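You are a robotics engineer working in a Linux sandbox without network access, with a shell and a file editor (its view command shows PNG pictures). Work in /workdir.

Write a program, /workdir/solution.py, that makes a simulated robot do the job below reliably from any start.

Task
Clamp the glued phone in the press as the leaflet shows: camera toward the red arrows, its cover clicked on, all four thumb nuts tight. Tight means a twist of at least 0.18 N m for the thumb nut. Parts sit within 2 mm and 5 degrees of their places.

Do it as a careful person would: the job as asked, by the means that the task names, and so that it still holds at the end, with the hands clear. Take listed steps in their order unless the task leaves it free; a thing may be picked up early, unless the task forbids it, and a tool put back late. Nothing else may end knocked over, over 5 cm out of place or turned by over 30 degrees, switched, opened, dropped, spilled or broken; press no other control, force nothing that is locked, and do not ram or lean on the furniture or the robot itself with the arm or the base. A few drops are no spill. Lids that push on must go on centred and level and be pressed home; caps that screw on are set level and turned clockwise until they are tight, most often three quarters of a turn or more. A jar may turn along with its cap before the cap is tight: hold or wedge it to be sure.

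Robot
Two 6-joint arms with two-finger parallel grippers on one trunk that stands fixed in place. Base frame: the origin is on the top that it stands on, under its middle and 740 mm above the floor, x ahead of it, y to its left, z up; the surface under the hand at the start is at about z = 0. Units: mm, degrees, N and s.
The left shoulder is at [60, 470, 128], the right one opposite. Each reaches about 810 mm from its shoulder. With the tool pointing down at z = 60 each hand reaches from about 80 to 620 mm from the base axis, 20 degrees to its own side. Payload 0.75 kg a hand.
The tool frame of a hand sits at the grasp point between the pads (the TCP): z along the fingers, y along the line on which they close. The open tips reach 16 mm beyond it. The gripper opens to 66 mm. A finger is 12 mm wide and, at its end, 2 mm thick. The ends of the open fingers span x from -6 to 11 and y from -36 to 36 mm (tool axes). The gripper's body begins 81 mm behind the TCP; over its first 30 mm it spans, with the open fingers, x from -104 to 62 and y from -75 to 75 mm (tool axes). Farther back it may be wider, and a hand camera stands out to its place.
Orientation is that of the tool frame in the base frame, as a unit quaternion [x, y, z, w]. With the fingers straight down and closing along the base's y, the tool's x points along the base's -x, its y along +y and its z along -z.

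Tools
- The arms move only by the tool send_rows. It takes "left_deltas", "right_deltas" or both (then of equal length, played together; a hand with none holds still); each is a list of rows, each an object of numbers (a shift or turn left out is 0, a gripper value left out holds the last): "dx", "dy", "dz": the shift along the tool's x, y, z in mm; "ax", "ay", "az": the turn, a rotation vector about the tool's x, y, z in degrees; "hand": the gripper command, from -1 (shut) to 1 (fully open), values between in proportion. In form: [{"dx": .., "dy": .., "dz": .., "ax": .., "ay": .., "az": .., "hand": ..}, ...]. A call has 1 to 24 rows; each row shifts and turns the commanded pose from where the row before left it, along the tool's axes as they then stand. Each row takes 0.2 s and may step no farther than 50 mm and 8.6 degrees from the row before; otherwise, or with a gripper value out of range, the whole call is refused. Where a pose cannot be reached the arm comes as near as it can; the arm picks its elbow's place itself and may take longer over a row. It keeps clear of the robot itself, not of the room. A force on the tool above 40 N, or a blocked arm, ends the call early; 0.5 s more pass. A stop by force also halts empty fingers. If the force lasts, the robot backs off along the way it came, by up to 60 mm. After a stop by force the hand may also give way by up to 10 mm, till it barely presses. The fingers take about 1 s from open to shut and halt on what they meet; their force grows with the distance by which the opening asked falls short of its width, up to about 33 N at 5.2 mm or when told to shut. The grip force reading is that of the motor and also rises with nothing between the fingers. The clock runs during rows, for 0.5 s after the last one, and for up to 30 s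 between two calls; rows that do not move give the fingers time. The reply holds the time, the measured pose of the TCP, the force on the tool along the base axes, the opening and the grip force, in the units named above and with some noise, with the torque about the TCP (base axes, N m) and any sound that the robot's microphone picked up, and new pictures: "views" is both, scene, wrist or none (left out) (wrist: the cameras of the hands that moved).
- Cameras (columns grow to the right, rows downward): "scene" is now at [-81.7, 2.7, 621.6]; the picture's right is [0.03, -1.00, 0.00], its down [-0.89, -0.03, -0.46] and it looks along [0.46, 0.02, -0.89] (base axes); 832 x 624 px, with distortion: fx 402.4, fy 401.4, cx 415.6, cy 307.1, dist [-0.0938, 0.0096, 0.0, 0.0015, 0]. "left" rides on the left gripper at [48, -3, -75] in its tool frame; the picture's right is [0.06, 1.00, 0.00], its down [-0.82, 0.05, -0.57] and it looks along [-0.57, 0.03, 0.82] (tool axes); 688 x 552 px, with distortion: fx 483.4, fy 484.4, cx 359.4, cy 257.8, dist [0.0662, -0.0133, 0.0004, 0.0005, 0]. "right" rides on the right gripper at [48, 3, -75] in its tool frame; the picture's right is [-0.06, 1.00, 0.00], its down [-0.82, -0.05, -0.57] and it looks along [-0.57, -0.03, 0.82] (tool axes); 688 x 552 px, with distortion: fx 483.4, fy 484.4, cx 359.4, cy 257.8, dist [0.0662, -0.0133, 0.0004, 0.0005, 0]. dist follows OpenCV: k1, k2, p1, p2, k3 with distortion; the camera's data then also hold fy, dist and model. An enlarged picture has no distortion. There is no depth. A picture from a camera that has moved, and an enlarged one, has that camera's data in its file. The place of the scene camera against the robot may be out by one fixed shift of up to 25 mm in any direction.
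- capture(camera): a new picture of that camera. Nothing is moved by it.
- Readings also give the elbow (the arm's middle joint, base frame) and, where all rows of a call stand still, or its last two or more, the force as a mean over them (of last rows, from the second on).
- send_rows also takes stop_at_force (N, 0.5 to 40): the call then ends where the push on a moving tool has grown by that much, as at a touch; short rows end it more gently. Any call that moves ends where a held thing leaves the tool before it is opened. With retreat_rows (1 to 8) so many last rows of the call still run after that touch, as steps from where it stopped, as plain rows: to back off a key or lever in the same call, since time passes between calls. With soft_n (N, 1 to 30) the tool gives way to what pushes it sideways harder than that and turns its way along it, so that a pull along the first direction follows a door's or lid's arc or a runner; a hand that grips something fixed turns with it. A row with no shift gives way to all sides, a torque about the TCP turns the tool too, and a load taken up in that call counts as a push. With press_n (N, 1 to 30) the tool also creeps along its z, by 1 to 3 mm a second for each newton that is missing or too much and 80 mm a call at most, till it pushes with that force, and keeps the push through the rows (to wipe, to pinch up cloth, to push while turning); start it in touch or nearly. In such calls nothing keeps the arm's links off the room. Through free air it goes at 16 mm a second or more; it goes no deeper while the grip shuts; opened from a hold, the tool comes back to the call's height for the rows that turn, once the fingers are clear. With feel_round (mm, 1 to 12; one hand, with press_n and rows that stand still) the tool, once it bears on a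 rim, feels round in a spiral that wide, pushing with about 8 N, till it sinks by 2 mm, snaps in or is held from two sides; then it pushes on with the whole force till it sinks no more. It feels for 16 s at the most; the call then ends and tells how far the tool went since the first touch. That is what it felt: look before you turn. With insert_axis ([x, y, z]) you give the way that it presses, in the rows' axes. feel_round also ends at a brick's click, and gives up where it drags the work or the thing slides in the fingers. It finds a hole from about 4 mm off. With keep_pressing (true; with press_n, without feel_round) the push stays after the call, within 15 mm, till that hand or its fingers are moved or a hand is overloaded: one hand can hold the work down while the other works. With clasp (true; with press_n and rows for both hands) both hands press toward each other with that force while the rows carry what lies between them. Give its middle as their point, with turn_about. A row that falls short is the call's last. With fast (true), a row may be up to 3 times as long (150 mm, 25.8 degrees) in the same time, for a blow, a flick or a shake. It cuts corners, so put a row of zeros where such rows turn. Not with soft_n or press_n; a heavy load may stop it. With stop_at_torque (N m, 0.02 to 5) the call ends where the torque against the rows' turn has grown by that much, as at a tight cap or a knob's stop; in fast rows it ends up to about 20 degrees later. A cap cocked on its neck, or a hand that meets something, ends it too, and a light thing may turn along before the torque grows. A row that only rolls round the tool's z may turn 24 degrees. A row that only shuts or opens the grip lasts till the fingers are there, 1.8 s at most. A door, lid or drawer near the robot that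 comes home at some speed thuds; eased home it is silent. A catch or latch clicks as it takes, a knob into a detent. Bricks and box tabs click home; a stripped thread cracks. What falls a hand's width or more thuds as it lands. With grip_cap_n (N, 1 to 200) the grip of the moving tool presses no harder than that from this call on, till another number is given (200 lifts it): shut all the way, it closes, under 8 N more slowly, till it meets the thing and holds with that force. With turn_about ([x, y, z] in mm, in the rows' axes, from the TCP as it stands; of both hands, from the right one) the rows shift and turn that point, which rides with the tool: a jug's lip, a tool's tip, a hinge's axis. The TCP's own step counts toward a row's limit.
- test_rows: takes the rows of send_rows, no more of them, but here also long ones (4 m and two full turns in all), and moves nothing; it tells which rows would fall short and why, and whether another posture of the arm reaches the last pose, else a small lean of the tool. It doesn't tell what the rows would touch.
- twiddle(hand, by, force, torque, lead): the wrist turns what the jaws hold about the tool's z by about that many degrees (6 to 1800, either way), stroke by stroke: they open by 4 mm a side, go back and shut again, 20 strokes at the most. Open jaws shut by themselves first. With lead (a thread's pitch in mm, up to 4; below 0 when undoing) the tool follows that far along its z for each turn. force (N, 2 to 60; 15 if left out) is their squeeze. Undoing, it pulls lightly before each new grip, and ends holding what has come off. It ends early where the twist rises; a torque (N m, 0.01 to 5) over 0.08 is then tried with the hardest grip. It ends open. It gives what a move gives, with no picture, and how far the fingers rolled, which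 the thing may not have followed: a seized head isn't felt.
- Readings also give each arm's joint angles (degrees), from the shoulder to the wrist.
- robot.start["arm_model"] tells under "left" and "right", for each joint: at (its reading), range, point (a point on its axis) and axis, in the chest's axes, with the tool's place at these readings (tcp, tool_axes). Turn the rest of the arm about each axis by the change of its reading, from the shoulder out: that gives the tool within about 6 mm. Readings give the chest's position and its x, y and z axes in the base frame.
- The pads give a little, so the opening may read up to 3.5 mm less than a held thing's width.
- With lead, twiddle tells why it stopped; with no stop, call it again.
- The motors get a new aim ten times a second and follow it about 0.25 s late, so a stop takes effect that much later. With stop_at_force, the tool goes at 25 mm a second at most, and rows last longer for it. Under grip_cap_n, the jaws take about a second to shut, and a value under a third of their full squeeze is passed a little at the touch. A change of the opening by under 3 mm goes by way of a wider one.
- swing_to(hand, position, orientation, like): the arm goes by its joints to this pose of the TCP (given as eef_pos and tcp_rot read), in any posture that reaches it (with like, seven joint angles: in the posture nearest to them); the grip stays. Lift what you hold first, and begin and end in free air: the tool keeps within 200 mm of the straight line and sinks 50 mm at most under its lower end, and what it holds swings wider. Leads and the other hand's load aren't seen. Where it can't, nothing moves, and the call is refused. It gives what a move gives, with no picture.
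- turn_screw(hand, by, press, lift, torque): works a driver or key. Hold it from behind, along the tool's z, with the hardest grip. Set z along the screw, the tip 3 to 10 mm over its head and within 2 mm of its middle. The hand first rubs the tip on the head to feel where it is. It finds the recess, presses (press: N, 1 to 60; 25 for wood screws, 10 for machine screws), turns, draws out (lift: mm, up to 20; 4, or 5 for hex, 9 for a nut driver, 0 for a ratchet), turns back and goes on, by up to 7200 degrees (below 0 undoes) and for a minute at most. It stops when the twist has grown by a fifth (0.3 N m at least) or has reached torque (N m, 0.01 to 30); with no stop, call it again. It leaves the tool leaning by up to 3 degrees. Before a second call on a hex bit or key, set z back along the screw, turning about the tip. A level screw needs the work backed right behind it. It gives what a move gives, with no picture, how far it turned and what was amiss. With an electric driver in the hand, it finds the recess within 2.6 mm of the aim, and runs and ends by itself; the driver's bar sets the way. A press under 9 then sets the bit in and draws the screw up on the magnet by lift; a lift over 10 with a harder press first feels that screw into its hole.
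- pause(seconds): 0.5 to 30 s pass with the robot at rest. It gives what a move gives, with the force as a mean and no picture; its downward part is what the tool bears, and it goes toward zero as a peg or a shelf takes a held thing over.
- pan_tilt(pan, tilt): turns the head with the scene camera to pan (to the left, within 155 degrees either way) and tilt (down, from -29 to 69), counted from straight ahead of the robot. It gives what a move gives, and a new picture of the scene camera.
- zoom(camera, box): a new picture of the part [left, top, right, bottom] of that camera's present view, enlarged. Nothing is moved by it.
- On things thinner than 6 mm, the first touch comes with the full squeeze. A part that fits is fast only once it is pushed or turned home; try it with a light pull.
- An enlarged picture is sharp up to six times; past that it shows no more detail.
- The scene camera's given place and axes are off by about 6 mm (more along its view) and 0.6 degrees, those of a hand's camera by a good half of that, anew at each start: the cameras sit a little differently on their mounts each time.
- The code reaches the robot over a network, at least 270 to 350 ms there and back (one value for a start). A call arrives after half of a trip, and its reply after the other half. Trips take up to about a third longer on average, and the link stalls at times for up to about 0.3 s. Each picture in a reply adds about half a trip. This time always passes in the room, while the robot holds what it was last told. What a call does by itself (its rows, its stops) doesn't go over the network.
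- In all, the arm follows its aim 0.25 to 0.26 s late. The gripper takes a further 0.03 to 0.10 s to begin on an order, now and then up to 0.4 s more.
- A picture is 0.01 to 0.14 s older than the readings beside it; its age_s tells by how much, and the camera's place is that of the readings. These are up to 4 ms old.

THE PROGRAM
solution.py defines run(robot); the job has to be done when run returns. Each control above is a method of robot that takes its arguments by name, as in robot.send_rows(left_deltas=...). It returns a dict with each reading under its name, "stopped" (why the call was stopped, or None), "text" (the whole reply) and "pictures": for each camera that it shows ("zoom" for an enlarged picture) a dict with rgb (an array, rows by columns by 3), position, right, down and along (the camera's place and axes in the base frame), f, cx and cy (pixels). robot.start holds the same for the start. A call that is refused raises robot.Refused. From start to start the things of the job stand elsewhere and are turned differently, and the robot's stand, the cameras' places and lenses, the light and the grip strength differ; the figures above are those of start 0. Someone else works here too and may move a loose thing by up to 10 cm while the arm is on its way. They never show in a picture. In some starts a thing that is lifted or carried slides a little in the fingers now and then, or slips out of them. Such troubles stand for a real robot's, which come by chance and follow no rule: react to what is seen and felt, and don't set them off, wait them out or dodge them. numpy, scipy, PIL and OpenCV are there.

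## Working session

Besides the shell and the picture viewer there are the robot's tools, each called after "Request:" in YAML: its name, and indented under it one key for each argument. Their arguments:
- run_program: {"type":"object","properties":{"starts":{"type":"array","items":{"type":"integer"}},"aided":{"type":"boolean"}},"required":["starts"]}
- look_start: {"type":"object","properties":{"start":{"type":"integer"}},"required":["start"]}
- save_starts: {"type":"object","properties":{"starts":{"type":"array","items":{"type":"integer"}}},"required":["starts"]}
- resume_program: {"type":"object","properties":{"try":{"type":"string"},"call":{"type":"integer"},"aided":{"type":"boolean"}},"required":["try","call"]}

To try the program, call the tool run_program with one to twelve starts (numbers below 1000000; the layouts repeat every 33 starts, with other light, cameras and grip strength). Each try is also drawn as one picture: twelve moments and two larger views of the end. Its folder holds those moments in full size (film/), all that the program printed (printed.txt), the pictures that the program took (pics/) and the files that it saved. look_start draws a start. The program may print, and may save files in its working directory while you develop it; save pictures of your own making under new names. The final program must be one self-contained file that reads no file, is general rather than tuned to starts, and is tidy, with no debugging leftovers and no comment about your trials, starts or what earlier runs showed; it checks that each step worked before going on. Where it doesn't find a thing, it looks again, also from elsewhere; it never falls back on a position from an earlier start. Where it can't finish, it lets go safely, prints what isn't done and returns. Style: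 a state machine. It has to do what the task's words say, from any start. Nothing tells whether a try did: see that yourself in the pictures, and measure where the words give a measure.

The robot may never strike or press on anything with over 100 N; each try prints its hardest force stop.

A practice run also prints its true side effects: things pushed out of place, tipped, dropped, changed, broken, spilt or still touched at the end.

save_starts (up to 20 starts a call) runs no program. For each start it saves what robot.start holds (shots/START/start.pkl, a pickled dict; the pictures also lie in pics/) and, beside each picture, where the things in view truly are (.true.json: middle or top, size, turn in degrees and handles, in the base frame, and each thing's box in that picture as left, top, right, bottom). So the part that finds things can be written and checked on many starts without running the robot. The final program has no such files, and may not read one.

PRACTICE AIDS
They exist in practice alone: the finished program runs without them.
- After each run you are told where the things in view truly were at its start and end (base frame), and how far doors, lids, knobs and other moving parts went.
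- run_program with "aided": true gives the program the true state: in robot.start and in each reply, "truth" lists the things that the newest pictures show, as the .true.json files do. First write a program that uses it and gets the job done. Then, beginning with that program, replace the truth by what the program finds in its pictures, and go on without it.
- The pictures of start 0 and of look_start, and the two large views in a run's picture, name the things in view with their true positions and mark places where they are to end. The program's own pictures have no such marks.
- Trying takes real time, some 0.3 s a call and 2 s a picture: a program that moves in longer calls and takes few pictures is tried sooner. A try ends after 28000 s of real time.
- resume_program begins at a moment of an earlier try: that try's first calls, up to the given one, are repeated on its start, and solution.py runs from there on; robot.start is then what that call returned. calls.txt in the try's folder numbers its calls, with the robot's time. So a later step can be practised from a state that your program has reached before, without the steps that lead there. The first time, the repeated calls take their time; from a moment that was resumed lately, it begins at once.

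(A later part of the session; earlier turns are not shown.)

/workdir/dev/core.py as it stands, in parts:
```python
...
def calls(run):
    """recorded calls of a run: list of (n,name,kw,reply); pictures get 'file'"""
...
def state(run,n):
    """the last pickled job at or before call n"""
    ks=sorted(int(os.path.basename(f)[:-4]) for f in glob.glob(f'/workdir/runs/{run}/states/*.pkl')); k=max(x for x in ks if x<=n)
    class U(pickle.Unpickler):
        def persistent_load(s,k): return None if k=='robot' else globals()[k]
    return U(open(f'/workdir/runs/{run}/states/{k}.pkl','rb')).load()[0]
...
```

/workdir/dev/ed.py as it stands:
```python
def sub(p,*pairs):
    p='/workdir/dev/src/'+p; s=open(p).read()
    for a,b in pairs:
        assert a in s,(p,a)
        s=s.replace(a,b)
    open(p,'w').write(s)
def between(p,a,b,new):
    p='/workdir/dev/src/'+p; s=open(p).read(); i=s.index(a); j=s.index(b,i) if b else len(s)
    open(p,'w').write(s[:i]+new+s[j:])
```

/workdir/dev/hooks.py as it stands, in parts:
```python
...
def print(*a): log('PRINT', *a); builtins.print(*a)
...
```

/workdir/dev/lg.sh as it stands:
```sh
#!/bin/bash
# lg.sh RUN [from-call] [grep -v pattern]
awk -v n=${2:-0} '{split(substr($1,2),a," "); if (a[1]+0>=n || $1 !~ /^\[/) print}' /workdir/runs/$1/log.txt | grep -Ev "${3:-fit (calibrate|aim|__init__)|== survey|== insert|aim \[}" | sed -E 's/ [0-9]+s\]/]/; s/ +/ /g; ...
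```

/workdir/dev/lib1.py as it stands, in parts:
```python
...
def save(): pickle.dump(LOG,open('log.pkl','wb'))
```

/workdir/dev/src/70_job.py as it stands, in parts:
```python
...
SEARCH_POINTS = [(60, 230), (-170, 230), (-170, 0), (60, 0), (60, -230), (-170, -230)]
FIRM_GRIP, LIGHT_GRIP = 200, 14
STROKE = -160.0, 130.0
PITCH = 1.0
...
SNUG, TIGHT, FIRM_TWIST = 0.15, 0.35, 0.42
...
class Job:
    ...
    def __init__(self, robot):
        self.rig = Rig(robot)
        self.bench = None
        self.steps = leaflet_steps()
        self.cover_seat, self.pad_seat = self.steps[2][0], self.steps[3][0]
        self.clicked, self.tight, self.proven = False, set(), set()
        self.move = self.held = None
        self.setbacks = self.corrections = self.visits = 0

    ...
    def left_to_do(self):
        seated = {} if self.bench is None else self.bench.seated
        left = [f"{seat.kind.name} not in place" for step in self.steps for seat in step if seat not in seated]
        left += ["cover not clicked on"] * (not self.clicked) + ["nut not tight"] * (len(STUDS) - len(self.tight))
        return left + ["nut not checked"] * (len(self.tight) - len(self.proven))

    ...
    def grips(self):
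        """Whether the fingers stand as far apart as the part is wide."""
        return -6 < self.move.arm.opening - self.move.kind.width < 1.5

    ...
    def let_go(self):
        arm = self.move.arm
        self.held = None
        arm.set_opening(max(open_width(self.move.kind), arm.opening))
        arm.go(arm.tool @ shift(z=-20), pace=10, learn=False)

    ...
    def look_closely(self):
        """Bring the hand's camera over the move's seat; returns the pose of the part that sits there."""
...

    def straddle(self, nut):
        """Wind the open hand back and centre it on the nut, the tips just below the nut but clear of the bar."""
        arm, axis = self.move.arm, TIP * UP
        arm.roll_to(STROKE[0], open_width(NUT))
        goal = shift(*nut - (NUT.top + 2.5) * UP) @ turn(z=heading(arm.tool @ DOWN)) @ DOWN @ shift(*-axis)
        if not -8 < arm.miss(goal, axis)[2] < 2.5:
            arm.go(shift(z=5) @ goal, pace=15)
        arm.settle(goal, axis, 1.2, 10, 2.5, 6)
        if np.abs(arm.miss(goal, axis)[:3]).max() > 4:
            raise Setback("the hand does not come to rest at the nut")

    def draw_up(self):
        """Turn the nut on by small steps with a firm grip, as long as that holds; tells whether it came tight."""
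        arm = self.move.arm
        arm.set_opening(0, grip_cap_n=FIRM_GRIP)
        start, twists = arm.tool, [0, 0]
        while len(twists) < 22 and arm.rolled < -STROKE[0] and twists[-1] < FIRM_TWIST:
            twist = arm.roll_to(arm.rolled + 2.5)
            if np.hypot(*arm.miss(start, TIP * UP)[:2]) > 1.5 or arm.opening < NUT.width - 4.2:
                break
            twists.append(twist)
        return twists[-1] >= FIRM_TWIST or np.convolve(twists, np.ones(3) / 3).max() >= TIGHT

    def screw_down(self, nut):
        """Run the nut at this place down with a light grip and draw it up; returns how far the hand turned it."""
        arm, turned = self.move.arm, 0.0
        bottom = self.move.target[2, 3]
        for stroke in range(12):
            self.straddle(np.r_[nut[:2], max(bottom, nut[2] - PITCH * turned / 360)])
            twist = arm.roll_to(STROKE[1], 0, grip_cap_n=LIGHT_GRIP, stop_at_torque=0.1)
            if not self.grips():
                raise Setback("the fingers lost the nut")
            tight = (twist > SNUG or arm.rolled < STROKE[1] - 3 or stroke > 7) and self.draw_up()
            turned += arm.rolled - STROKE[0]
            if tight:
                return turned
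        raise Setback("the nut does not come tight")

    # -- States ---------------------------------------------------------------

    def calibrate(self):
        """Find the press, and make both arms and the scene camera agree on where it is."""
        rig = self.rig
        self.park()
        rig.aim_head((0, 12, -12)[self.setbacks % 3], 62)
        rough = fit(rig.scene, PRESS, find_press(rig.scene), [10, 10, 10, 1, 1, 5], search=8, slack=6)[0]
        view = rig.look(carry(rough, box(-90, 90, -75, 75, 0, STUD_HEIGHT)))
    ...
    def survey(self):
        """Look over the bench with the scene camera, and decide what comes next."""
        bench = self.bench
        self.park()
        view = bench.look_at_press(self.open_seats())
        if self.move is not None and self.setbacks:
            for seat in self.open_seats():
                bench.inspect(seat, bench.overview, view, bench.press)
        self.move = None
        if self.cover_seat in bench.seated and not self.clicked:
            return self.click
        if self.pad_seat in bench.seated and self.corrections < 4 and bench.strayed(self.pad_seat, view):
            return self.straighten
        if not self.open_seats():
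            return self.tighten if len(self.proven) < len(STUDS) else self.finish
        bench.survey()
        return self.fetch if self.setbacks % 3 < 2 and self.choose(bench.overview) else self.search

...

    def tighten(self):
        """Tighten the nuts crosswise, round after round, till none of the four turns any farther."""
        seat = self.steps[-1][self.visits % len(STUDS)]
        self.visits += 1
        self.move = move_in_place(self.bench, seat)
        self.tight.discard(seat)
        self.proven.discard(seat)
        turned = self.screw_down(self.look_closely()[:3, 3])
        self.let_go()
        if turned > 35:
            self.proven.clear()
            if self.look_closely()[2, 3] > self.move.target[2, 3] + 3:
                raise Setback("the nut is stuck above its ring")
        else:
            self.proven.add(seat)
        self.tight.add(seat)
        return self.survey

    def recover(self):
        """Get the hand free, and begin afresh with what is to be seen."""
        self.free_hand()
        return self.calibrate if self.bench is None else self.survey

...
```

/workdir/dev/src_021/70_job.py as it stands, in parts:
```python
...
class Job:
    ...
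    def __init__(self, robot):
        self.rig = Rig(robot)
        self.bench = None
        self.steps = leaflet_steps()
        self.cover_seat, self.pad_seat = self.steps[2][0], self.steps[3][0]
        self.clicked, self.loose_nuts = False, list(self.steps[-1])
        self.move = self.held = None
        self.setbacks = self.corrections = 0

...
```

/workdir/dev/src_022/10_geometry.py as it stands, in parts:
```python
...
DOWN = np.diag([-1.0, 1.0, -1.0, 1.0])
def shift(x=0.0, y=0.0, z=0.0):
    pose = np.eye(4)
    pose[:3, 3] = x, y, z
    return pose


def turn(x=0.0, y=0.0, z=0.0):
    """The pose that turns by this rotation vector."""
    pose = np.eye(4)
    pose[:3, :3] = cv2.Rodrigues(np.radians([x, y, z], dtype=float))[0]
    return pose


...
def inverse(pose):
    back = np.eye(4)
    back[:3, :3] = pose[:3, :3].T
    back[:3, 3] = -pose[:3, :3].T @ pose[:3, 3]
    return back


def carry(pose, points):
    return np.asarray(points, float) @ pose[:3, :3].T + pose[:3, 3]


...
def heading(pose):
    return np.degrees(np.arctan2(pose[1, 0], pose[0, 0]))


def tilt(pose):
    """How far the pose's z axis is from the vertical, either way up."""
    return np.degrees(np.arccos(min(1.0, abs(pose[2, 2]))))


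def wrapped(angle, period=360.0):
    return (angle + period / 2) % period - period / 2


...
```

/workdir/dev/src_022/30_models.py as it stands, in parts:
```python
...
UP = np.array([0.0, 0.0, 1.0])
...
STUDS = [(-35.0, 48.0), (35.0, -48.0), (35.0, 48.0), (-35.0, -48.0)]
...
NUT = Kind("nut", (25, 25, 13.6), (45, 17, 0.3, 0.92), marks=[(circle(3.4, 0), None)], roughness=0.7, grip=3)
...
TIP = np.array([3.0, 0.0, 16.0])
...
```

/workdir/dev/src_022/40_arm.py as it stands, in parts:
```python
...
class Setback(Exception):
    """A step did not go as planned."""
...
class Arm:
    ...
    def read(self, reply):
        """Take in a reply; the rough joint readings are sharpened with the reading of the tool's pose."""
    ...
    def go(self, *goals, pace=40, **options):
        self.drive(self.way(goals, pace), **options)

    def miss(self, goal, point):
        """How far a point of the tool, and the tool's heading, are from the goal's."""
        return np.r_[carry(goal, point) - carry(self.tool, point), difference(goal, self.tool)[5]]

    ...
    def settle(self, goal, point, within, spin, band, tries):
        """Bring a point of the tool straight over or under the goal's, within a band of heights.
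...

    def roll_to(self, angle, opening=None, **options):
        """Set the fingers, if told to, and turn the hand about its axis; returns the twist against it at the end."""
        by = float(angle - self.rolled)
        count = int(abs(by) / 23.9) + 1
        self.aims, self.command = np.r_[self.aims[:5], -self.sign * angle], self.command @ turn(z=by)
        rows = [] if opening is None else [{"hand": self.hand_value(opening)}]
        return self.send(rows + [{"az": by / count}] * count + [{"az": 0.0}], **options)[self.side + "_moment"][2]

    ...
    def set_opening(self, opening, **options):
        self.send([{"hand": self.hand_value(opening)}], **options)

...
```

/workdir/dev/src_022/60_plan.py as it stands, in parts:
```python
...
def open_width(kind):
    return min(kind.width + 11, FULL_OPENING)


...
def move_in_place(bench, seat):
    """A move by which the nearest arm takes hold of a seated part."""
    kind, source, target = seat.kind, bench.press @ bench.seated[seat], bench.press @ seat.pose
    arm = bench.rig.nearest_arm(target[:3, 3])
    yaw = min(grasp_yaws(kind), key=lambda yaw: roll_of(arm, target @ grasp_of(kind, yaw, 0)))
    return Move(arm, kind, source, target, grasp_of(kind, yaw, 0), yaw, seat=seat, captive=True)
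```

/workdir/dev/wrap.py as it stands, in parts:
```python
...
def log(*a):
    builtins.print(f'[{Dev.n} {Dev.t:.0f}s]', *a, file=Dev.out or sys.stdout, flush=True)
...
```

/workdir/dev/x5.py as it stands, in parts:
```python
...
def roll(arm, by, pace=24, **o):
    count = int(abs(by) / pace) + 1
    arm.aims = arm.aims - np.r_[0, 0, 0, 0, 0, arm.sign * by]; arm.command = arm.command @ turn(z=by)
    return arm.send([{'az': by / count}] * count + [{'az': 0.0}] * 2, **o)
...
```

View /workdir/runs/022_start18/film.png

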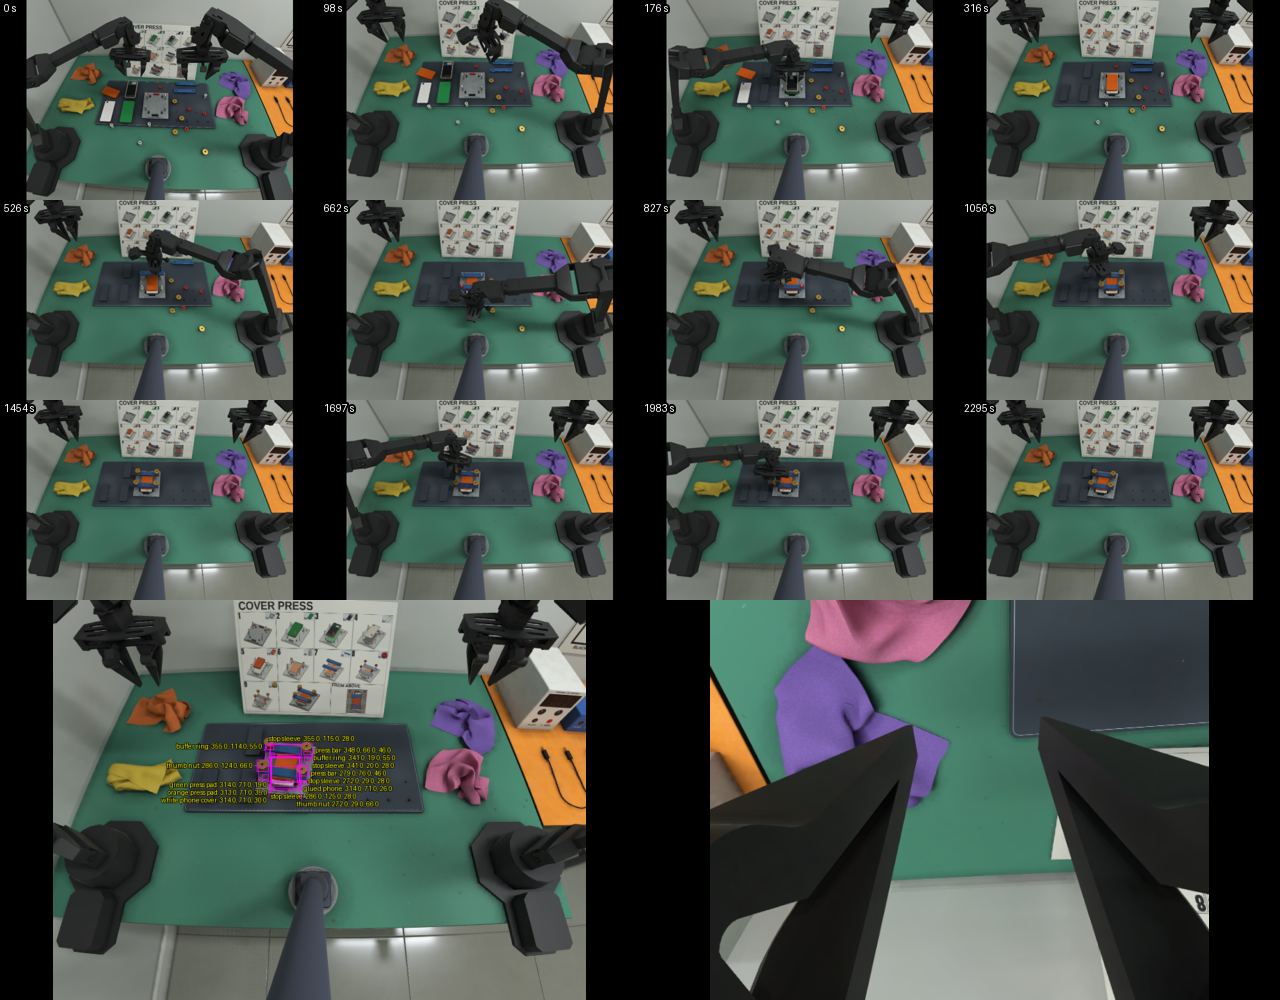

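```bash
cd /workdir && ls runs/022_start18/film | tail -5; python3 - <<'E'
import cv2,numpy as np
a=cv2.imread('/workdir/runs/022_start18/film.png')[720:830,220:380]
b=cv2.imread('/workdir/start0/pics/000_scene.png'); print(b.shape)
cv2.imwrite('/workdir/tmp/a.png',np.hstack([cv2.resize(a,(640,440),interpolation=cv2.INTER_CUBIC),cv2.resize(b[170:345,320:575],(640,440),interpolation=cv2.INTER_CUBIC)]))
E
```

```text
07_1056s.png
08_1454s.png
09_1697s.png
10_1983s.png
11_2295s.png
(624, 832, 3)
```

View /workdir/tmp/a.png

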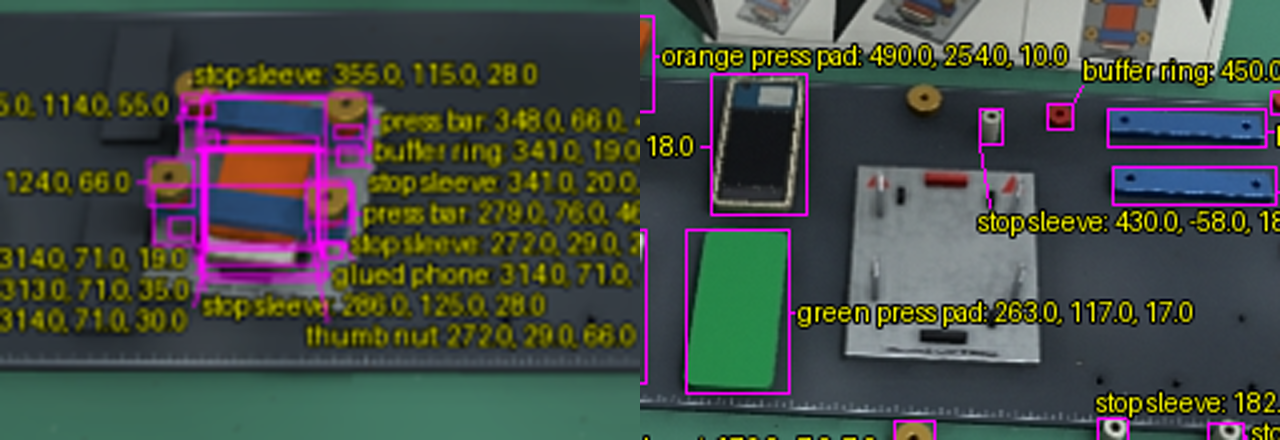

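```bash
cd /workdir && cat > tmp/t25.py <<'E'
exec(open('/workdir/dev/core.py').read())
import re
for run in sys.argv[1:]:
    L=open(f'runs/{run}/log.txt').read(); T=[int(x) for x in re.findall(r'\[(\d+) \d+s\] == tighten',L)]
    C=[(n,r['truth']) for n,name,kw,r in calls('runs/'+run) if isinstance(r,dict) and r.get('truth')]
    def at(n):
        t=[x for k,x in C if k<=n][-1]; t=t['things'] if isinstance(t,dict) else t
        B=[x for x in t if x['name']=='press bar']; N=[x for x in t if x['name']=='thumb nut']; R=[x for x in t if x['name']=='buffer ring']
        c=np.mean([x['centre'] for x in R],0); p=np.array([x['centre'] for x in R])-c; s=np.sign(p[:,:2])*[35,48]
        yaw=np.degrees(np.arctan2((s[:,0]*p[:,1]-s[:,1]*p[:,0]).sum(),(s*p[:,:2]).sum()))
        return c[:2],yaw,[round(wrapped(x['yaw']-yaw)) for x in N]
    print(run); c0=at(T[0])[0]
    print(' '.join(f'({a[0][0]-c0[0]:.0f},{a[0][1]-c0[1]:.0f},{a[1]:.1f}°|{a[2][0]},{a[2][1]})' for a in map(at,T[:9]+T[12:40:6])))
E
python3 tmp/t25.py 022_start{0,24,4,18,9,30} 021_start{5,10,12,28}; for s in 0 24 18 30; do python3 dev/nuts.py 022_start$s | cut -c1-230 | sed -n 2,6p; done
```

```text
022_start0
(0,0,0.0°|165,-52) (0,-0,-0.3°|141,-52) (0,-0,-0.7°|142,-51) (0,-1,-0.7°|142,-72) (-0,-2,-0.9°|142,-72) (0,-2,-0.7°|141,-72) (5,6,3.7°|141,-72) (5,6,4.1°|141,-68) (3,4,4.5°|141,-69) (1,2,2.7°|141,-74) (-2,-2,1.1°|142,-75) (-2,-2,1.3°|142,-77) (-3,-3,1.4°|142,-81)
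022_start24
(0,0,0.5°|92,-113) (0,-0,0.5°|70,-113) (0,-0,0.1°|70,-113) (0,-0,0.3°|70,-133) (0,-0,0.3°|70,-133) (0,-0,0.3°|66,-133) (0,-0,0.3°|66,-133) (0,-0,0.3°|66,-136) (6,5,1.1°|67,-136) (4,3,-0.1°|66,-138) (2,14,-3.8°|63,-139) (4,19,-1.4°|61,-142)
022_start4
(0,0,0.1°|12,-173) (-0,0,-0.1°|12,165) (-0,-0,-0.2°|11,165) (-0,-0,-0.2°|12,165) (-0,-0,-0.2°|-8,165) (-0,-0,-0.2°|-8,162) (-0,-0,-0.2°|-8,162) (-0,-0,-0.2°|-8,162) (-1,-0,-0.7°|-9,163) (0,2,0.7°|-12,159) (0,2,0.5°|-11,158) (0,2,0.3°|-15,157) (-0,2,-0.1°|-18,154) (-0,2,-0.1°|-18,154)
022_start18
(0,0,0.1°|-103,-143) (-1,1,-0.2°|-103,-165) (-2,-1,-1.7°|-103,-164) (-2,-0,-2.1°|-103,-164) (10,26,-3.0°|-116,-164) (10,26,-3.0°|-116,-167) (10,26,-3.0°|-116,-167) (9,26,-3.0°|-116,-167) (9,27,-3.2°|-120,-167) (8,29,-3.1°|-123,-167) (4,42,-5.6°|-128,-167)
022_start9
(0,0,-0.1°|173,-91) (-0,0,-0.2°|149,-91) (-1,-1,-0.9°|150,-91) (-2,1,0.0°|150,-108) (-2,0,0.1°|150,-108) (-2,0,0.0°|147,-108) (-2,0,-0.2°|147,-108) (-2,0,-0.2°|147,-112) (-2,0,-0.3°|147,-112) (-3,-1,-0.7°|145,-117) (-1,-4,-2.1°|144,-118) (-3,0,-3.3°|143,-119)
022_start30
(0,0,-0.4°|-152,125) (0,-0,-0.4°|-173,125) (0,-1,-0.6°|-172,125) (-1,0,0.3°|-172,125) (-3,-2,0.5°|-171,108) (-3,-2,0.5°|-172,108) (-3,-2,0.5°|-172,108) (-3,-2,0.5°|-172,108) (-3,-2,0.5°|-172,103) (-11,6,-4.2°|-173,101) (-5,10,-0.6°|-175,101) (-6,10,0.1°|-176,99)
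021_start5
(0,0,0.4°|37,-13) (-1,1,0.1°|37,57) (-1,-0,-0.5°|37,56) (-2,1,0.4°|37,57) (-4,-1,0.7°|43,57) (-4,-1,0.6°|43,128) (-3,-0,0.9°|43,128) (-3,-0,0.9°|43,128) (-4,-2,1.3°|17,129)
021_start10
(0,0,0.1°|141,36) (-1,1,0.0°|141,35) (-2,-1,-1.2°|-137,35) (-3,1,-0.7°|-137,36) (-4,-1,-0.5°|-137,12) (-4,-1,-0.3°|-138,11) (-4,-2,-1.1°|126,12) (-3,-2,-1.2°|125,12) (-3,-2,-1.2°|18,12)
021_start12
(0,0,-0.2°|37,-37) (-1,2,-0.4°|37,-57) (-0,1,-0.6°|38,-56) (-1,2,-0.6°|38,-56) (-2,3,-1.4°|-36,-57)
021_start28
(0,0,-0.2°|-91,120) (-0,1,-0.1°|-21,120) (-2,-2,-1.2°|-22,38) (-2,-1,-1.0°|-21,38) (-4,-2,-0.9°|-21,39) (-4,-2,-0.9°|-113,39) (-4,-2,-0.9°|-113,39)
[473] see5.59 (z44 o1) (z43 o3) (z44 o0) (z42 o0) (z40 o1) (z40 o1) (z39 o1) S44(z38 o2) D23.2: 33 40 39 40 46 see-1.63
[513] see7.42 (z46 o1) (z44 o1) (z43 o1) (z43 o1) (z41 o1) (z40 o1) (z40 o1) S94(z41 o2) D23.2: 25 26 26 31 39 35 38 44 see1.00
[561] see6.14 (z43 o0) (z48 o2) (z43 o1) (z41 o1) (z43 o1) (z40 o1) (z39 o1) S43(z37 o5) D22.3: 27 31 44 see-1.12
[597] see7.55 (z47 o1) (z45 o1) (z44 o2) (z43 o1) (z43 o1) (z43 o1) (z42 o1) S59(z42 o2) D23.3: 27 32 35 30 42 see1.30
[635] see-1.72 S-74(z39 o8 w22.3) D21.8: 11 8 18 !the hand does not come
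[476] see5.42 (z46 o0) (z44 o1) (z43 o1) (z41 o0) (z41 o1) (z41 o1) (z41 o0) S41(z39 o6) D22.9: 44 see-0.57
[507] see6.54 (z50 o1) (z44 o1) (z47 o0) (z46 o1) (z43 o1) (z39 o1) (z39 o0) S30(z38 o6) D23.0: 23 28 35 36 39 43 see0.08
[547] see6.91 (z47 o1) (z46 o1) (z44 o1) (z43 o1) (z42 o1) (z42 o1) (z42 o1) S16(z41 o2) D23.0: 43 see0.20
[583] see6.60 (z44 o1) (z46 o1) (z46 o1) (z44 o1) (z44 o1) (z44 o1) (z43 o2) S38(z43 o1) D23.4: 17 26 28 31 42 see0.56
[626] see-0.54 S-139(z40 o1) D24.2: 39 42
[484] see5.12 (z44 o0) (z43 o1) (z43 o1) (z42 o1) (z42 o1) (z41 o0) (z40 o1) S35(z40 o1) D24.1: 25 32 35 34 21 31 S-138(z40 o6) D22.8: 22 32 42 see-1.04
[526] see6.87 (z48 o1) (z45 o2) (z46 o7) (z41 o3) S-88(z45 o9 w22.3) D22.1: 5 8 13 13 12 (z44 o2) (z43 o2) (z45 o2) S99(z42 o6) D23.2: 28 31 31 37 38 43 see0.87
[584] see6.15 (z45 o0) (z43 o0) (z42 o1) (z46 o1) (z40 o1) (z39 o1) (z38 o1) S57(z38 o1) D23.3: 18 23 32 37 39 40 47 see-0.54
[639] see6.51 (z47 o1) (z46 o1) (z46 o2) (z45 o1) (z44 o0) (z43 o1) (z43 o1) S119(z43 o9 w20.9) D20.4: 5 (z42 o2 w0.2) !the fingers lost the n
[676] see-1.11 S-91(z40 o3) D23.4: 39 41 40 38 29 35 20 30 18 21 21 16 8 1 -2 -15 6 see-1.37
[532] see5.01 (z44 o1) (z42 o2) (z41 o1) (z41 o1) (z41 o1) (z39 o0) (z39 o1) S52(z39 o6) D23.2: 27 31 36 47 see-0.98
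[577] see7.23 (z48 o0) (z46 o2) (z44 o1) (z44 o1) (z43 o1) (z42 o2) (z42 o1) S129(z41 o2) S-132(z41 o3) D23.8: 30 38 39 49 see1.06
[621] see6.41 (z47 o2) (z45 o1) (z43 o1) (z43 o1) (z42 o1) (z41 o1) (z41 o1) (z40 o7 w22.3) S-73(z40 o19 w10.2) !the fingers lost the n
[651] see6.90 (z47 o1) (z44 o1) (z45 o1) (z45 o1) (z47 o1) (z42 o1) (z40 o2) S112(z41 o4) D23.3: 26 29 32 36 31 33 27 47 S-144(z41 o6 w22.6) D22.2: 31 21 8 0 !the hand does not come
[718] see-1.46 S-59(z39 o13 w18.0) !the fingers lost the n
```

```bash
cd /workdir && cat > tmp/t26.py <<'E'
exec(open('/workdir/dev/core.py').read())
import re
rows=[]
for run in sys.argv[1:]:
    L=open(f'runs/{run}/log.txt').read(); T=[int(x) for x in re.findall(r'\[(\d+) \d+s\] == tighten',L)]
    C=calls('runs/'+run); 
    for k,(a,b) in enumerate(zip(T,T[1:])):
        if k>14: break
        job=state(run,a); prev=None
        for n,name,kw,r in C:
            if not a<n<=b or name!='send_rows': continue
            side='left' if 'left_deltas' in kw else 'right'; arm=job.rig.arms[side=='right']; arm.read(r)
            nut=carry(job.bench.press,[*STUDS[k%4],45]); now=carry(inverse(arm.tool),nut)
            if 'stop_at_torque' in kw: rows.append((int(run.split('start')[1]),k,n,bool(r['stopped']),*prev[:2],*now[:2],carry(inverse(job.bench.press)@arm.tool,[0,0,16])[2],arm.opening,tilt(arm.tool)))
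            prev=now
R=np.array(rows,float); np.save('tmp/R.npy',R)
free=R[(R[:,3]==0)&(R[:,1]<4)]; print('free',len(free),'before',free[:,4:6].mean(0),free[:,4:6].std(0),'after',free[:,6:8].mean(0),free[:,6:8].std(0),'tilt',free[:,-1].mean(),free[:,-1].max())
print(np.sort(free[:,6]).round(1)[[0,1,2,3,4,-5,-4,-3,-2,-1]])
s=R[(R[:,3]==1)&(R[:,1]<4)]; print('first-pass stops x',np.sort(s[:,6]).round(1))
s=R[(R[:,3]==1)&(R[:,1]>=4)]; print('later stops x',np.sort(s[:,6]).round(0).astype(int))
E
python3 tmp/t26.py 022_start{0,24,4,18,9,30}
```

```text
free 170 before [ 0.44 -0.18] [0.71 0.63] after [-0.01  0.48] [1.11 0.61] tilt 0.5097785026351872 4.018836502542404
[-6.20 -3.00 -2.30 -2.20 -2.10  1.50  2.00  2.40  3.70  6.30]
first-pass stops x [-18.40  -8.40  -8.30  -7.40  -6.00  -5.90  -5.70  -5.60  -5.50  -5.40  -5.40  -5.10  -4.00  -2.80  -2.40  -2.40  -2.30  -2.10  -2.00  -1.90  -1.80  -1.30  -1.20  -0.90  -0.80  -0.40   0.20   3.40]
later stops x [-18 -16 -15 -14 -14 -13 -13  -8  -8  -8  -8  -7  -7  -7  -7  -7  -7  -6  -6  -6  -6  -6  -6  -6  -6  -5  -5  -5  -5  -5  -4  -4  -4  -3  -3  -3  -3  -2  -2  -2  -2  -2  -2  -1  -1  -1  -1  -1  -1
   0   0   0   0   0   0   1   1   1   1   2   2   2   2   3   3   3   3   3   4   4   4  12  12  13]
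```

```bash
cd /workdir && python3 - <<'E'
exec(open('dev/ed.py').read())
sub('40_arm.py',('def roll_to(self, angle, opening=None, **options):','def roll_to(self, angle, opening=None, pace=23.9, **options):'),
('count = int(abs(by) / 23.9) + 1','count = int(abs(by) / pace) + 1'))
between('70_job.py','    def straddle(self','    # -- States','''    def straddle(self, nut):
        """Wind the open hand back and centre it on the nut, the tips below the nut but clear of the bar."""
        arm, axis = self.move.arm, TIP * UP
        arm.roll_to(STROKE[0], open_width(NUT))
        tips = np.r_[nut[:2], (nut[2] + self.move.target[2, 3]) / 2 - NUT.top - 3]
        goal = shift(*tips) @ turn(z=heading(arm.tool @ DOWN)) @ DOWN @ shift(*-axis)
        for _ in range(3):
            if not -8 < arm.miss(goal, axis)[2] < 2.5:
                arm.go(shift(z=5) @ goal, pace=15)
            arm.settle(goal, axis, 1.2, 10, 2.5, 5)
            if np.abs(arm.miss(goal, axis)[:3]).max() < 2.5:
                return
        raise Setback("the hand does not come to rest at the nut")

    def draw_up(self):
        """Turn the nut on by small steps, as long as the grip holds; returns the greatest twist that lasted."""
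        arm = self.move.arm
        arm.set_opening(0, grip_cap_n=FIRM_GRIP)
        start, twists = arm.tool, [0, 0]
        while len(twists) < 20 and twists[-1] < FIRM_TWIST and twists[-1] > max(twists) - 0.12:
            twist = arm.roll_to(arm.rolled + 2.5)
            if np.hypot(*arm.miss(start, TIP * UP)[:2]) > 1.5 or not self.grips():
                break
            twists.append(twist)
        return max(np.convolve(twists, np.ones(3) / 3).max(), twists[-1] * (twists[-1] >= FIRM_TWIST))

    def screw_down(self, nut):
        """Run the nut at this place down, stroke by stroke, and draw it up with a fresh grip."""
        arm, twist = self.move.arm, SNUG * (nut[2] < self.move.target[2, 3] + 2.5)
        for _ in range(16):
            self.straddle(nut)
            if twist >= SNUG:
                twist = self.draw_up()
                if twist >= TIGHT:
                    return
            else:
                twist = arm.roll_to(STROKE[1], 0, PACE, grip_cap_n=FIRM_GRIP, stop_at_torque=STOP)
                twist = max(twist, SNUG * (arm.rolled < STROKE[1] - 3))
            nut = np.r_[nut[:2], max(self.move.target[2, 3], nut[2] - PITCH * (arm.rolled - STROKE[0]) / 360)]
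        raise Setback("the nut does not come tight")

''')
between('70_job.py','    def tighten(self','    def recover(','''    def tighten(self):
        """Tighten the next of the nuts, which are taken crosswise, and see that it has come down on its ring."""
        seat = next(seat for seat in self.steps[-1] if seat not in self.tight)
        self.move = move_in_place(self.bench, seat)
        self.screw_down(self.look_closely()[:3, 3])
        self.let_go()
        if self.look_closely()[2, 3] > self.move.target[2, 3] + 3:
            raise Setback("the nut is stuck above its ring")
        self.tight.add(seat)
        return self.survey

''')
sub('70_job.py',('self.clicked, self.tight, self.proven = False, set(), set()','self.clicked, self.tight = False, set()'),
('self.setbacks = self.corrections = self.visits = 0','self.setbacks = self.corrections = 0'),
('''        left += ["cover not clicked on"] * (not self.clicked) + ["nut not tight"] * (len(STUDS) - len(self.tight))
        return left + ["nut not checked"] * (len(self.tight) - len(self.proven))''','''        return left + ["cover not clicked on"] * (not self.clicked) + ["nut not tight"] * (len(STUDS) - len(self.tight))'''),
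('len(self.proven) < len(STUDS)','len(self.tight) < len(STUDS)'),
('FIRM_GRIP, LIGHT_GRIP = 200, 14\n','FIRM_GRIP = 200\nPACE, STOP = 13.2, 0.08\n'))
E
cat > dev/x6.py <<'E'
def resumed(job, name):
    global PACE, STOP
    for PACE, STOP in ((13.2, 0.08), (6.5, 0.08), (13.2, 0.04), (6.5, 0.04)):
        log('PARAMS', PACE, STOP)
        try: job.tighten(); job.survey()
        except Setback as e: print('SB', e); job.recover(); job.survey()
E
python3 dev/build.py dev/x6.py; echo "022_start18 484" > dev/resume.txt; ls runs/022_start18/states | sort -n | sed -n '/^48/p'
```

```text
2021 lines
48.pkl
483.pkl
484.pkl
```

Request:
resume_program:
  try: "022_start18"
  call: 484
  aided: true

```text
start 18: the program ran to its end; ended at 952 s after 9 calls; force stops 1, the hardest at 47 N; side effects: none; picture: runs/023_start18/film.png
truly, at the start (base frame, mm): green press pad middle [263.0, 167.0, 17.0], turned -90.0 degrees; glued phone middle [407.0, 167.0, 18.0], turned -90.0 degrees; orange press pad middle [386.0, 285.0, 11.0], turned 159.0 degrees; press bar middle [409.0, -132.0, 11.0], turned 92.0 degrees; press bar middle [464.0, -147.0, 11.0], turned 90.0 degrees; stop sleeve middle [182.0, 230.0, 12.0], turned 102.0 degrees; buffer ring middle [293.0, -149.0, 10.0], turned 120.0 degrees; stop sleeve middle [105.0, 84.0, 12.0], turned 43.0 degrees; buffer ring middle [435.0, 7.0, 10.0], turned 67.0 degrees; stop sleeve middle [374.0, -243.0, 18.0], turned -161.0 degrees; buffer ring middle [269.0, -226.0, 10.0], turned 127.0 degrees; stop sleeve middle [194.0, 50.0, 18.0], turned -77.0 degrees; buffer ring middle [182.0, -128.0, 7.0], turned 47.0 degrees; white phone cover middle [263.0, 270.0, 15.0], turned -90.0 degrees; thumb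 nut middle [76.0, -202.0, 7.0], turned -49.0 degrees; thumb nut middle [334.0, -74.0, 13.0], turned -126.0 degrees
truly, at the end (base frame, mm): green press pad middle [311.0, 24.0, 19.0], turned -90.0 degrees; glued phone middle [310.0, 24.0, 26.0], turned -90.0 degrees; orange press pad middle [310.0, 26.0, 35.0], turned -90.0 degrees; press bar middle [409.0, -132.0, 11.0], turned 92.0 degrees; press bar middle [464.0, -147.0, 11.0], turned 90.0 degrees; stop sleeve middle [275.0, 73.0, 28.0], turned 98.0 degrees; buffer ring middle [293.0, -149.0, 10.0], turned 120.0 degrees; stop sleeve middle [345.0, 73.0, 28.0], turned 44.0 degrees; buffer ring middle [289.0, 62.0, 25.0], turned -2.0 degrees; stop sleeve middle [374.0, -243.0, 18.0], turned -161.0 degrees; buffer ring middle [269.0, -226.0, 10.0], turned 127.0 degrees; stop sleeve middle [198.0, -6.0, 12.0], turned 138.0 degrees; buffer ring middle [182.0, -128.0, 7.0], turned 47.0 degrees; white phone cover middle [310.0, 24.0, 30.0], turned -90.0 degrees; thumb nut middle [76.0, -202.0, 7.0], turned -49.0 degrees; thumb nut middle [334.0, -74.0, 13.0], turned -126.0 degrees
SB the nut does not sit in its place
             ~~~~~~~^^^^^^^^^^^
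  File "solution.py", line 1893, in resumed
    try: job.tighten(); job.survey()
         ~~~~~~~~~~~^^
  File "solution.py", line 1991, in g
    return f(s)
  File "solution.py", line 1854, in tighten
    self.move = move_in_place(self.bench, seat)
                ~~~~~~~~~~~~~^^^^^^^^^^^^^^^^^^
  File "solution.py", line 1433, in move_in_place
    kind, source, target = seat.kind, bench.press @ bench.seated[seat], bench.press @ seat.pose
                                                    ~~~~~~~~~~~~^^^^^^
KeyError: <<run_path>.Seat object at 0x7f25ce0a6c30>
```

```bash
cd /workdir; echo "022_start9 469" > dev/resume.txt
n=$(grep -n "Setback" runs/022_start29/log.txt | head -1 | sed 's/.*\[//; s/ .*//'); dev/lg.sh 022_start29 $((n-12)) 'fit (calib|look_at|locate)|== survey' | head -60
```

```text
[86] == check phone left from [408.30 165.96 17.67] t0 to [311.05 24.05 26.00] lean 0 cost 1.1 seat
[88] inspect phone [-0.46 -0.45 -0.00 -0.05] TRUE [310.0, 25.0, 26.0] yaw -90.0 tilt 0 press [311.05 24.04] -0.11
[91] == fetch cover left from [263.88 268.48 15.32] t0 to [311.05 24.04 30.50] lean 0 cost 1.1 seat
[93] fit take_hold 1.00 [-0.70 0.50 -0.06 0.04 -0.08 -0.08]
[94] settle [-0.73 0.42 -1.06 -0.20]
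[95] edge [-0.20 0.35 0.26 -0.22] tilt [0.13 0.33] {'learn': False}
[96] set_opening 0 -> 54.3
[97] == insert cover left from [263.88 268.48 15.32] t0 to [311.05 24.04 30.50] lean 0 cost 1.1 seat
[98] STOPPED send_rows stopped in row 16 (left hand): the held thing left the tool; the commanded pose is now the measured one
[98] PRINT Setback in insert: the left arm stopped: stopped in row 16 (left hand): the held thing left the tool; the commanded pose is now the measured one.
[98] == recover cover left from [263.88 268.48 15.32] t0 to [311.05 24.04 30.50] lean 0 cost 1.1 seat
[99] set_opening 66 -> 66.2
[104] inspect cover NOT SEATED TRUE [310.0, 15.0, 30.0] yaw -91.0 tilt 2 press [311.05 24.04] -0.11
[106] == fetch cover left from [309.06 14.00 32.84] t2 to [311.05 24.04 30.50] lean 0 cost 2.2 seat
[108] fit take_hold 0.98 [1.12 0.10 -1.62 -0.06 -0.48 -0.07]
[109] settle [0.75 -0.11 1.66 -0.01]
[110] edge [0.63 -0.11 -2.02 -0.02] tilt [-0.15 -0.30] {'learn': False}
[111] edge [0.61 -0.08 -2.03 0.03] tilt [-0.16 -0.26] {'learn': False}
[112] edge [0.44 0.01 -1.90 -0.05] tilt [-0.28 0.08] {'learn': False}
[113] set_opening 0 -> 54.4
[114] == insert cover left from [309.06 14.00 32.84] t2 to [311.05 24.04 30.50] lean 0 cost 2.2 seat
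[116] fit look_in_hand 0.91 [-0.39 -0.00 0.52 0.09 0.07 -0.20]
[116] look_in_hand True [-0.10 -0.00 1.91 0.86 -0.15 -0.06] w 54.3 est [310.12 23.63 44.99] TRUE [310.0, 25.0, 44.0] yaw -90.0 tilt 0
[116] fit sight_press 0.80 [-0.07 0.08 0.17 -0.00 -0.02 -0.13]
[116] sight_seat off [-0.08 0.08 0.17 -0.00 -0.02 -0.13] part in seat [-0.85 -0.50 14.32 0.10 0.20 0.22]
[117] edge [-0.14 0.33 -0.13 0.10] tilt [-0.36 0.00] {'down': np.True_}
[117] settle [-0.14 0.33 -1.63 0.10]
[117] == lay_cover cover left from [309.06 14.00 32.84] t2 to [311.05 24.04 30.50] lean 0 cost 2.2 seat
[118] fit look_in_hand 0.95 [0.14 -0.00 -0.04 0.00 -0.07 0.02]
[118] look_in_hand True [0.04 -0.01 1.87 0.86 -0.22 -0.04] w 54.3 est [310.97 23.79 38.34] TRUE [311.0, 25.0, 38.0] yaw -90.0 tilt 0
[118] fit sight_press 0.91 [-0.19 -0.18 0.24 0.02 -0.05 -0.18]
[118] sight_seat off [-0.20 -0.19 0.24 0.02 -0.05 -0.18] part in seat [0.11 -0.07 7.60 0.33 -0.05 -0.07]
[119] edge [-0.09 0.10 -0.93 0.07] tilt [-0.34 0.05] {'down': np.True_}
[119] settle [-0.09 0.10 -1.93 0.07]
[120] set_opening 66 -> 66.1
[121] == check cover left from [309.06 14.00 32.84] t2 to [311.05 24.04 30.50] lean 0 cost 2.2 seat
[123] inspect cover [0.26 -0.32 0.00 -0.13] TRUE [310.0, 25.0, 31.0] yaw -90.0 tilt 0 press [311.12 23.88] -0.11
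[124] == click 
[126] SOUND heard: snap
[126] edge [-0.54 0.45 -7.53 0.09] tilt [0.19 0.20] {'learn': False}
[131] == fetch orange pad left from [469.04 320.51 8.22] t0 to [311.16 23.79 35.00] lean 0 cost 2.7 seat
[133] fit take_hold 1.00 [-3.19 -0.19 1.78 -0.07 0.03 0.00]
[135] edge [0.53 -0.35 1.67 0.20] tilt [-0.27 0.03] {'down': np.False_}
[135] settle [0.53 -0.35 -0.33 0.20]
[136] edge [-0.56 -0.36 0.19 -0.43] tilt [-0.27 0.27] {'learn': False}
[137] set_opening 0 -> 52.6
[138] == insert orange pad left from [469.04 320.51 8.22] t0 to [311.16 23.79 35.00] lean 0 cost 2.7 seat
[140] fit look_in_hand 0.99 [-0.26 0.02 0.25 -0.21 -0.11 -0.02]
[140] look_in_hand True [-0.13 0.02 -0.82 0.19 0.02 0.21] w 52.6 est [311.55 24.10 49.07] TRUE [310.0, 25.0, 49.0] yaw -90.0 tilt 0
[140] fit sight_press 0.83 [-0.13 0.29 0.15 0.01 -0.02 -0.17]
[140] sight_seat off [-0.13 0.28 0.15 0.01 -0.02 -0.17] part in seat [0.52 0.03 13.93 0.42 -0.03 0.29]
[141] edge [0.34 0.18 1.24 0.17] tilt [-0.38 -0.18] {'down': np.True_}
[141] settle [0.34 0.18 -0.26 0.17]
[142] edge [-0.43 -0.66 -0.73 -0.21] tilt [-0.61 0.04] w0
[142] lower True at [0.29 0.89 18.88]
[143] fit look_in_hand 0.99 [0.07 0.02 -0.03 0.11 -0.02 0.00]
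[143] look_in_hand True [-0.06 0.04 -0.85 0.30 -0.01 0.21] w 52.6 est [311.38 24.70 34.91] TRUE [311.0, 26.0, 35.0] yaw -90.0 tilt 1
[143] fit sight_press 0.91 [-0.52 0.09 0.16 0.00 0.04 -0.13]
[143] sight_seat off [-0.51 0.09 0.16 0.00 0.04 -0.13] part in seat [0.73 0.82 -0.25 0.52 -0.13 0.18]
[143] sits True
```

Request:
resume_program:
  try: "022_start9"
  call: 469
  aided: true

```text
start 9: the program ran to its end; ended at 905 s after 8 calls; force stops 0; side effects: none; picture: runs/024_start9/film.png
truly, at the start (base frame, mm): green press pad middle [263.0, 167.0, 17.0], turned -90.0 degrees; glued phone middle [407.0, 167.0, 18.0], turned -90.0 degrees; orange press pad middle [436.0, 303.0, 11.0], turned -101.0 degrees; press bar middle [399.0, -180.0, 11.0], turned -95.0 degrees; press bar middle [445.0, -161.0, 11.0], turned -90.0 degrees; stop sleeve middle [268.0, -118.0, 18.0], turned -148.0 degrees; buffer ring middle [94.0, -141.0, 4.0], turned 25.0 degrees; stop sleeve middle [124.0, -19.0, 12.0], turned -97.0 degrees; buffer ring middle [73.0, -194.0, 4.0], turned -95.0 degrees; stop sleeve middle [180.0, 87.0, 12.0], turned 72.0 degrees; buffer ring middle [118.0, -293.0, 4.0], turned -125.0 degrees; stop sleeve middle [157.0, -40.0, 12.0], turned 152.0 degrees; buffer ring middle [333.0, -140.0, 10.0], turned 141.0 degrees; white phone cover middle [263.0, 270.0, 15.0], turned -90.0 degrees; thumb nut middle [418.0, 46.0, 13.0], turned -171.0 degrees; thumb nut middle [429.0, -48.0, 13.0], turned -112.0 degrees
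truly, at the end (base frame, mm): green press pad middle [310.0, 24.0, 19.0], turned -90.0 degrees; glued phone middle [311.0, 24.0, 26.0], turned -90.0 degrees; orange press pad middle [310.0, 25.0, 35.0], turned -90.0 degrees; press bar middle [275.0, 24.0, 46.0], turned -90.0 degrees; press bar middle [345.0, 24.0, 46.0], turned -90.0 degrees; stop sleeve middle [275.0, -24.0, 28.0], turned -152.0 degrees; buffer ring middle [275.0, 72.0, 55.0], turned -153.0 degrees; stop sleeve middle [345.0, 72.0, 28.0], turned -81.0 degrees; buffer ring middle [345.0, -23.0, 55.0], turned -112.0 degrees; stop sleeve middle [275.0, 72.0, 28.0], turned 88.0 degrees; buffer ring middle [275.0, -24.0, 55.0], turned 149.0 degrees; stop sleeve middle [345.0, -24.0, 28.0], turned 145.0 degrees; buffer ring middle [346.0, 73.0, 55.0], turned 159.0 degrees; white phone cover middle [311.0, 24.0, 30.0], turned -90.0 degrees; thumb nut middle [298.0, 42.0, 47.0], turned -115.0 degrees; thumb nut middle [381.0, 104.0, 13.0], turned 20.0 degrees
SB the nut does not sit in its place
             ~~~~~~~^^^^^^^^^^^
  File "solution.py", line 1893, in resumed
    try: job.tighten(); job.survey()
         ~~~~~~~~~~~^^
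  File "solution.py", line 1991, in g
    return f(s)
  File "solution.py", line 1854, in tighten
    self.move = move_in_place(self.bench, seat)
                ~~~~~~~~~~~~~^^^^^^^^^^^^^^^^^^
  File "solution.py", line 1433, in move_in_place
    kind, source, target = seat.kind, bench.press @ bench.seated[seat], bench.press @ seat.pose
                                                    ~~~~~~~~~~~~^^^^^^
KeyError: <<run_path>.Seat object at 0x7f3592602c30>
```

```bash
cd /workdir; dev/lg.sh 022_start29 143 'fit (calib|look_at|locate)|== survey|strayed' | head -24 | cut -c1-150; echo ------; grep -B4 "Setback in fetch: a pose" runs/022_start4/log.txt | grep -v "fit \|strayed\|survey" | cut -c1-170; echo -----; grep -n "Setback" runs/022_start30/log.txt | head -3;  grep -n "Setback" runs/022_start3/log.txt | head -1; grep -n "Setback" runs/022_start4/log.txt | head -1
```

```text
[143] fit look_in_hand 0.99 [0.07 0.02 -0.03 0.11 -0.02 0.00]
[143] look_in_hand True [-0.06 0.04 -0.85 0.30 -0.01 0.21] w 52.6 est [311.38 24.70 34.91] TRUE [311.0, 26.0, 35.0] yaw -90.0 tilt 1
[143] fit sight_press 0.91 [-0.52 0.09 0.16 0.00 0.04 -0.13]
[143] sight_seat off [-0.51 0.09 0.16 0.00 0.04 -0.13] part in seat [0.73 0.82 -0.25 0.52 -0.13 0.18]
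[143] sits True
[144] set_opening 65 -> 64.6
[145] == check orange pad left from [469.04 320.51 8.22] t0 to [311.16 23.79 35.00] lean 0 cost 2.7 seat
[147] inspect orange pad [0.80 0.89 -0.00 0.16] TRUE [311.0, 26.0, 35.0] yaw -90.0 tilt 0 press [311.19 23.75] -0.11
[150] == fetch sleeve left from [95.24 -107.80 12.40] t0 to [276.26 71.80 28.40] lean 12 cost 3.5 seat
[150] PRINT Setback in fetch: a pose is out of reach.
[150] == recover sleeve left from [95.24 -107.80 12.40] t0 to [276.26 71.80 28.40] lean 12 cost 3.5 seat
[151] inspect sleeve NOT SEATED TRUE [217.0, -107.0, 18.0] yaw 128.0 tilt 0 press [311.18 23.74] -0.11
[151] inspect sleeve NOT SEATED TRUE [217.0, -107.0, 18.0] yaw 128.0 tilt 0 press [311.18 23.74] -0.11
[151] inspect sleeve NOT SEATED TRUE [217.0, -107.0, 18.0] yaw 128.0 tilt 0 press [311.18 23.74] -0.11
[151] inspect sleeve NOT SEATED TRUE [217.0, -107.0, 18.0] yaw 128.0 tilt 0 press [311.18 23.74] -0.11
[153] == fetch sleeve left from [95.24 -107.80 12.40] t0 to [276.27 71.80 28.40] lean 12 cost 3.5 seat
[153] PRINT Setback in fetch: a pose is out of reach.
[153] == recover sleeve left from [95.24 -107.80 12.40] t0 to [276.27 71.80 28.40] lean 12 cost 3.5 seat
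[154] inspect sleeve NOT SEATED TRUE [217.0, -107.0, 18.0] yaw 128.0 tilt 0 press [311.18 23.74] -0.11
[154] inspect sleeve NOT SEATED TRUE [217.0, -107.0, 18.0] yaw 128.0 tilt 0 press [311.18 23.74] -0.11
[154] inspect sleeve NOT SEATED TRUE [217.0, -107.0, 18.0] yaw 128.0 tilt 0 press [311.18 23.74] -0.11
[154] inspect sleeve NOT SEATED TRUE [217.0, -107.0, 18.0] yaw 128.0 tilt 0 press [311.18 23.74] -0.11
[155] == search 
[160] == fetch sleeve left from [95.55 -107.20 12.40] t0 to [276.27 71.80 28.40] lean 12 cost 3.4 seat
------
[402 814s] == fetch ring left from [  92.38 -103.27    3.95] t0 to [344.16  22.65  54.95] lean 12 cost 1.9 seat
[402 814s] PRINT Setback in fetch: a pose is out of reach.
--
[403 814s]    inspect ring NOT SEATED TRUE [275.0, 22.0, 55.0] yaw -113.0 tilt 0 press [309.14 -25.34] -0.03
[405 814s] == fetch ring left from [  92.38 -103.27    3.95] t0 to [344.16  22.65  54.95] lean 12 cost 1.9 seat
[405 814s] PRINT Setback in fetch: a pose is out of reach.
-----
538:[439 832s] PRINT Setback in check: the nut does not sit in its place.
561:[459 873s] PRINT Setback in survey: the right arm stopped: a row was out of reach.
564:[461 875s] PRINT Setback in recover: the right arm stopped: a row was out of reach.
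590:[524 942s] PRINT Setback in search: no nut that can be taken is to be seen.
194:[173 351s] PRINT Setback in insert: the orange pad does not go into its place.
```

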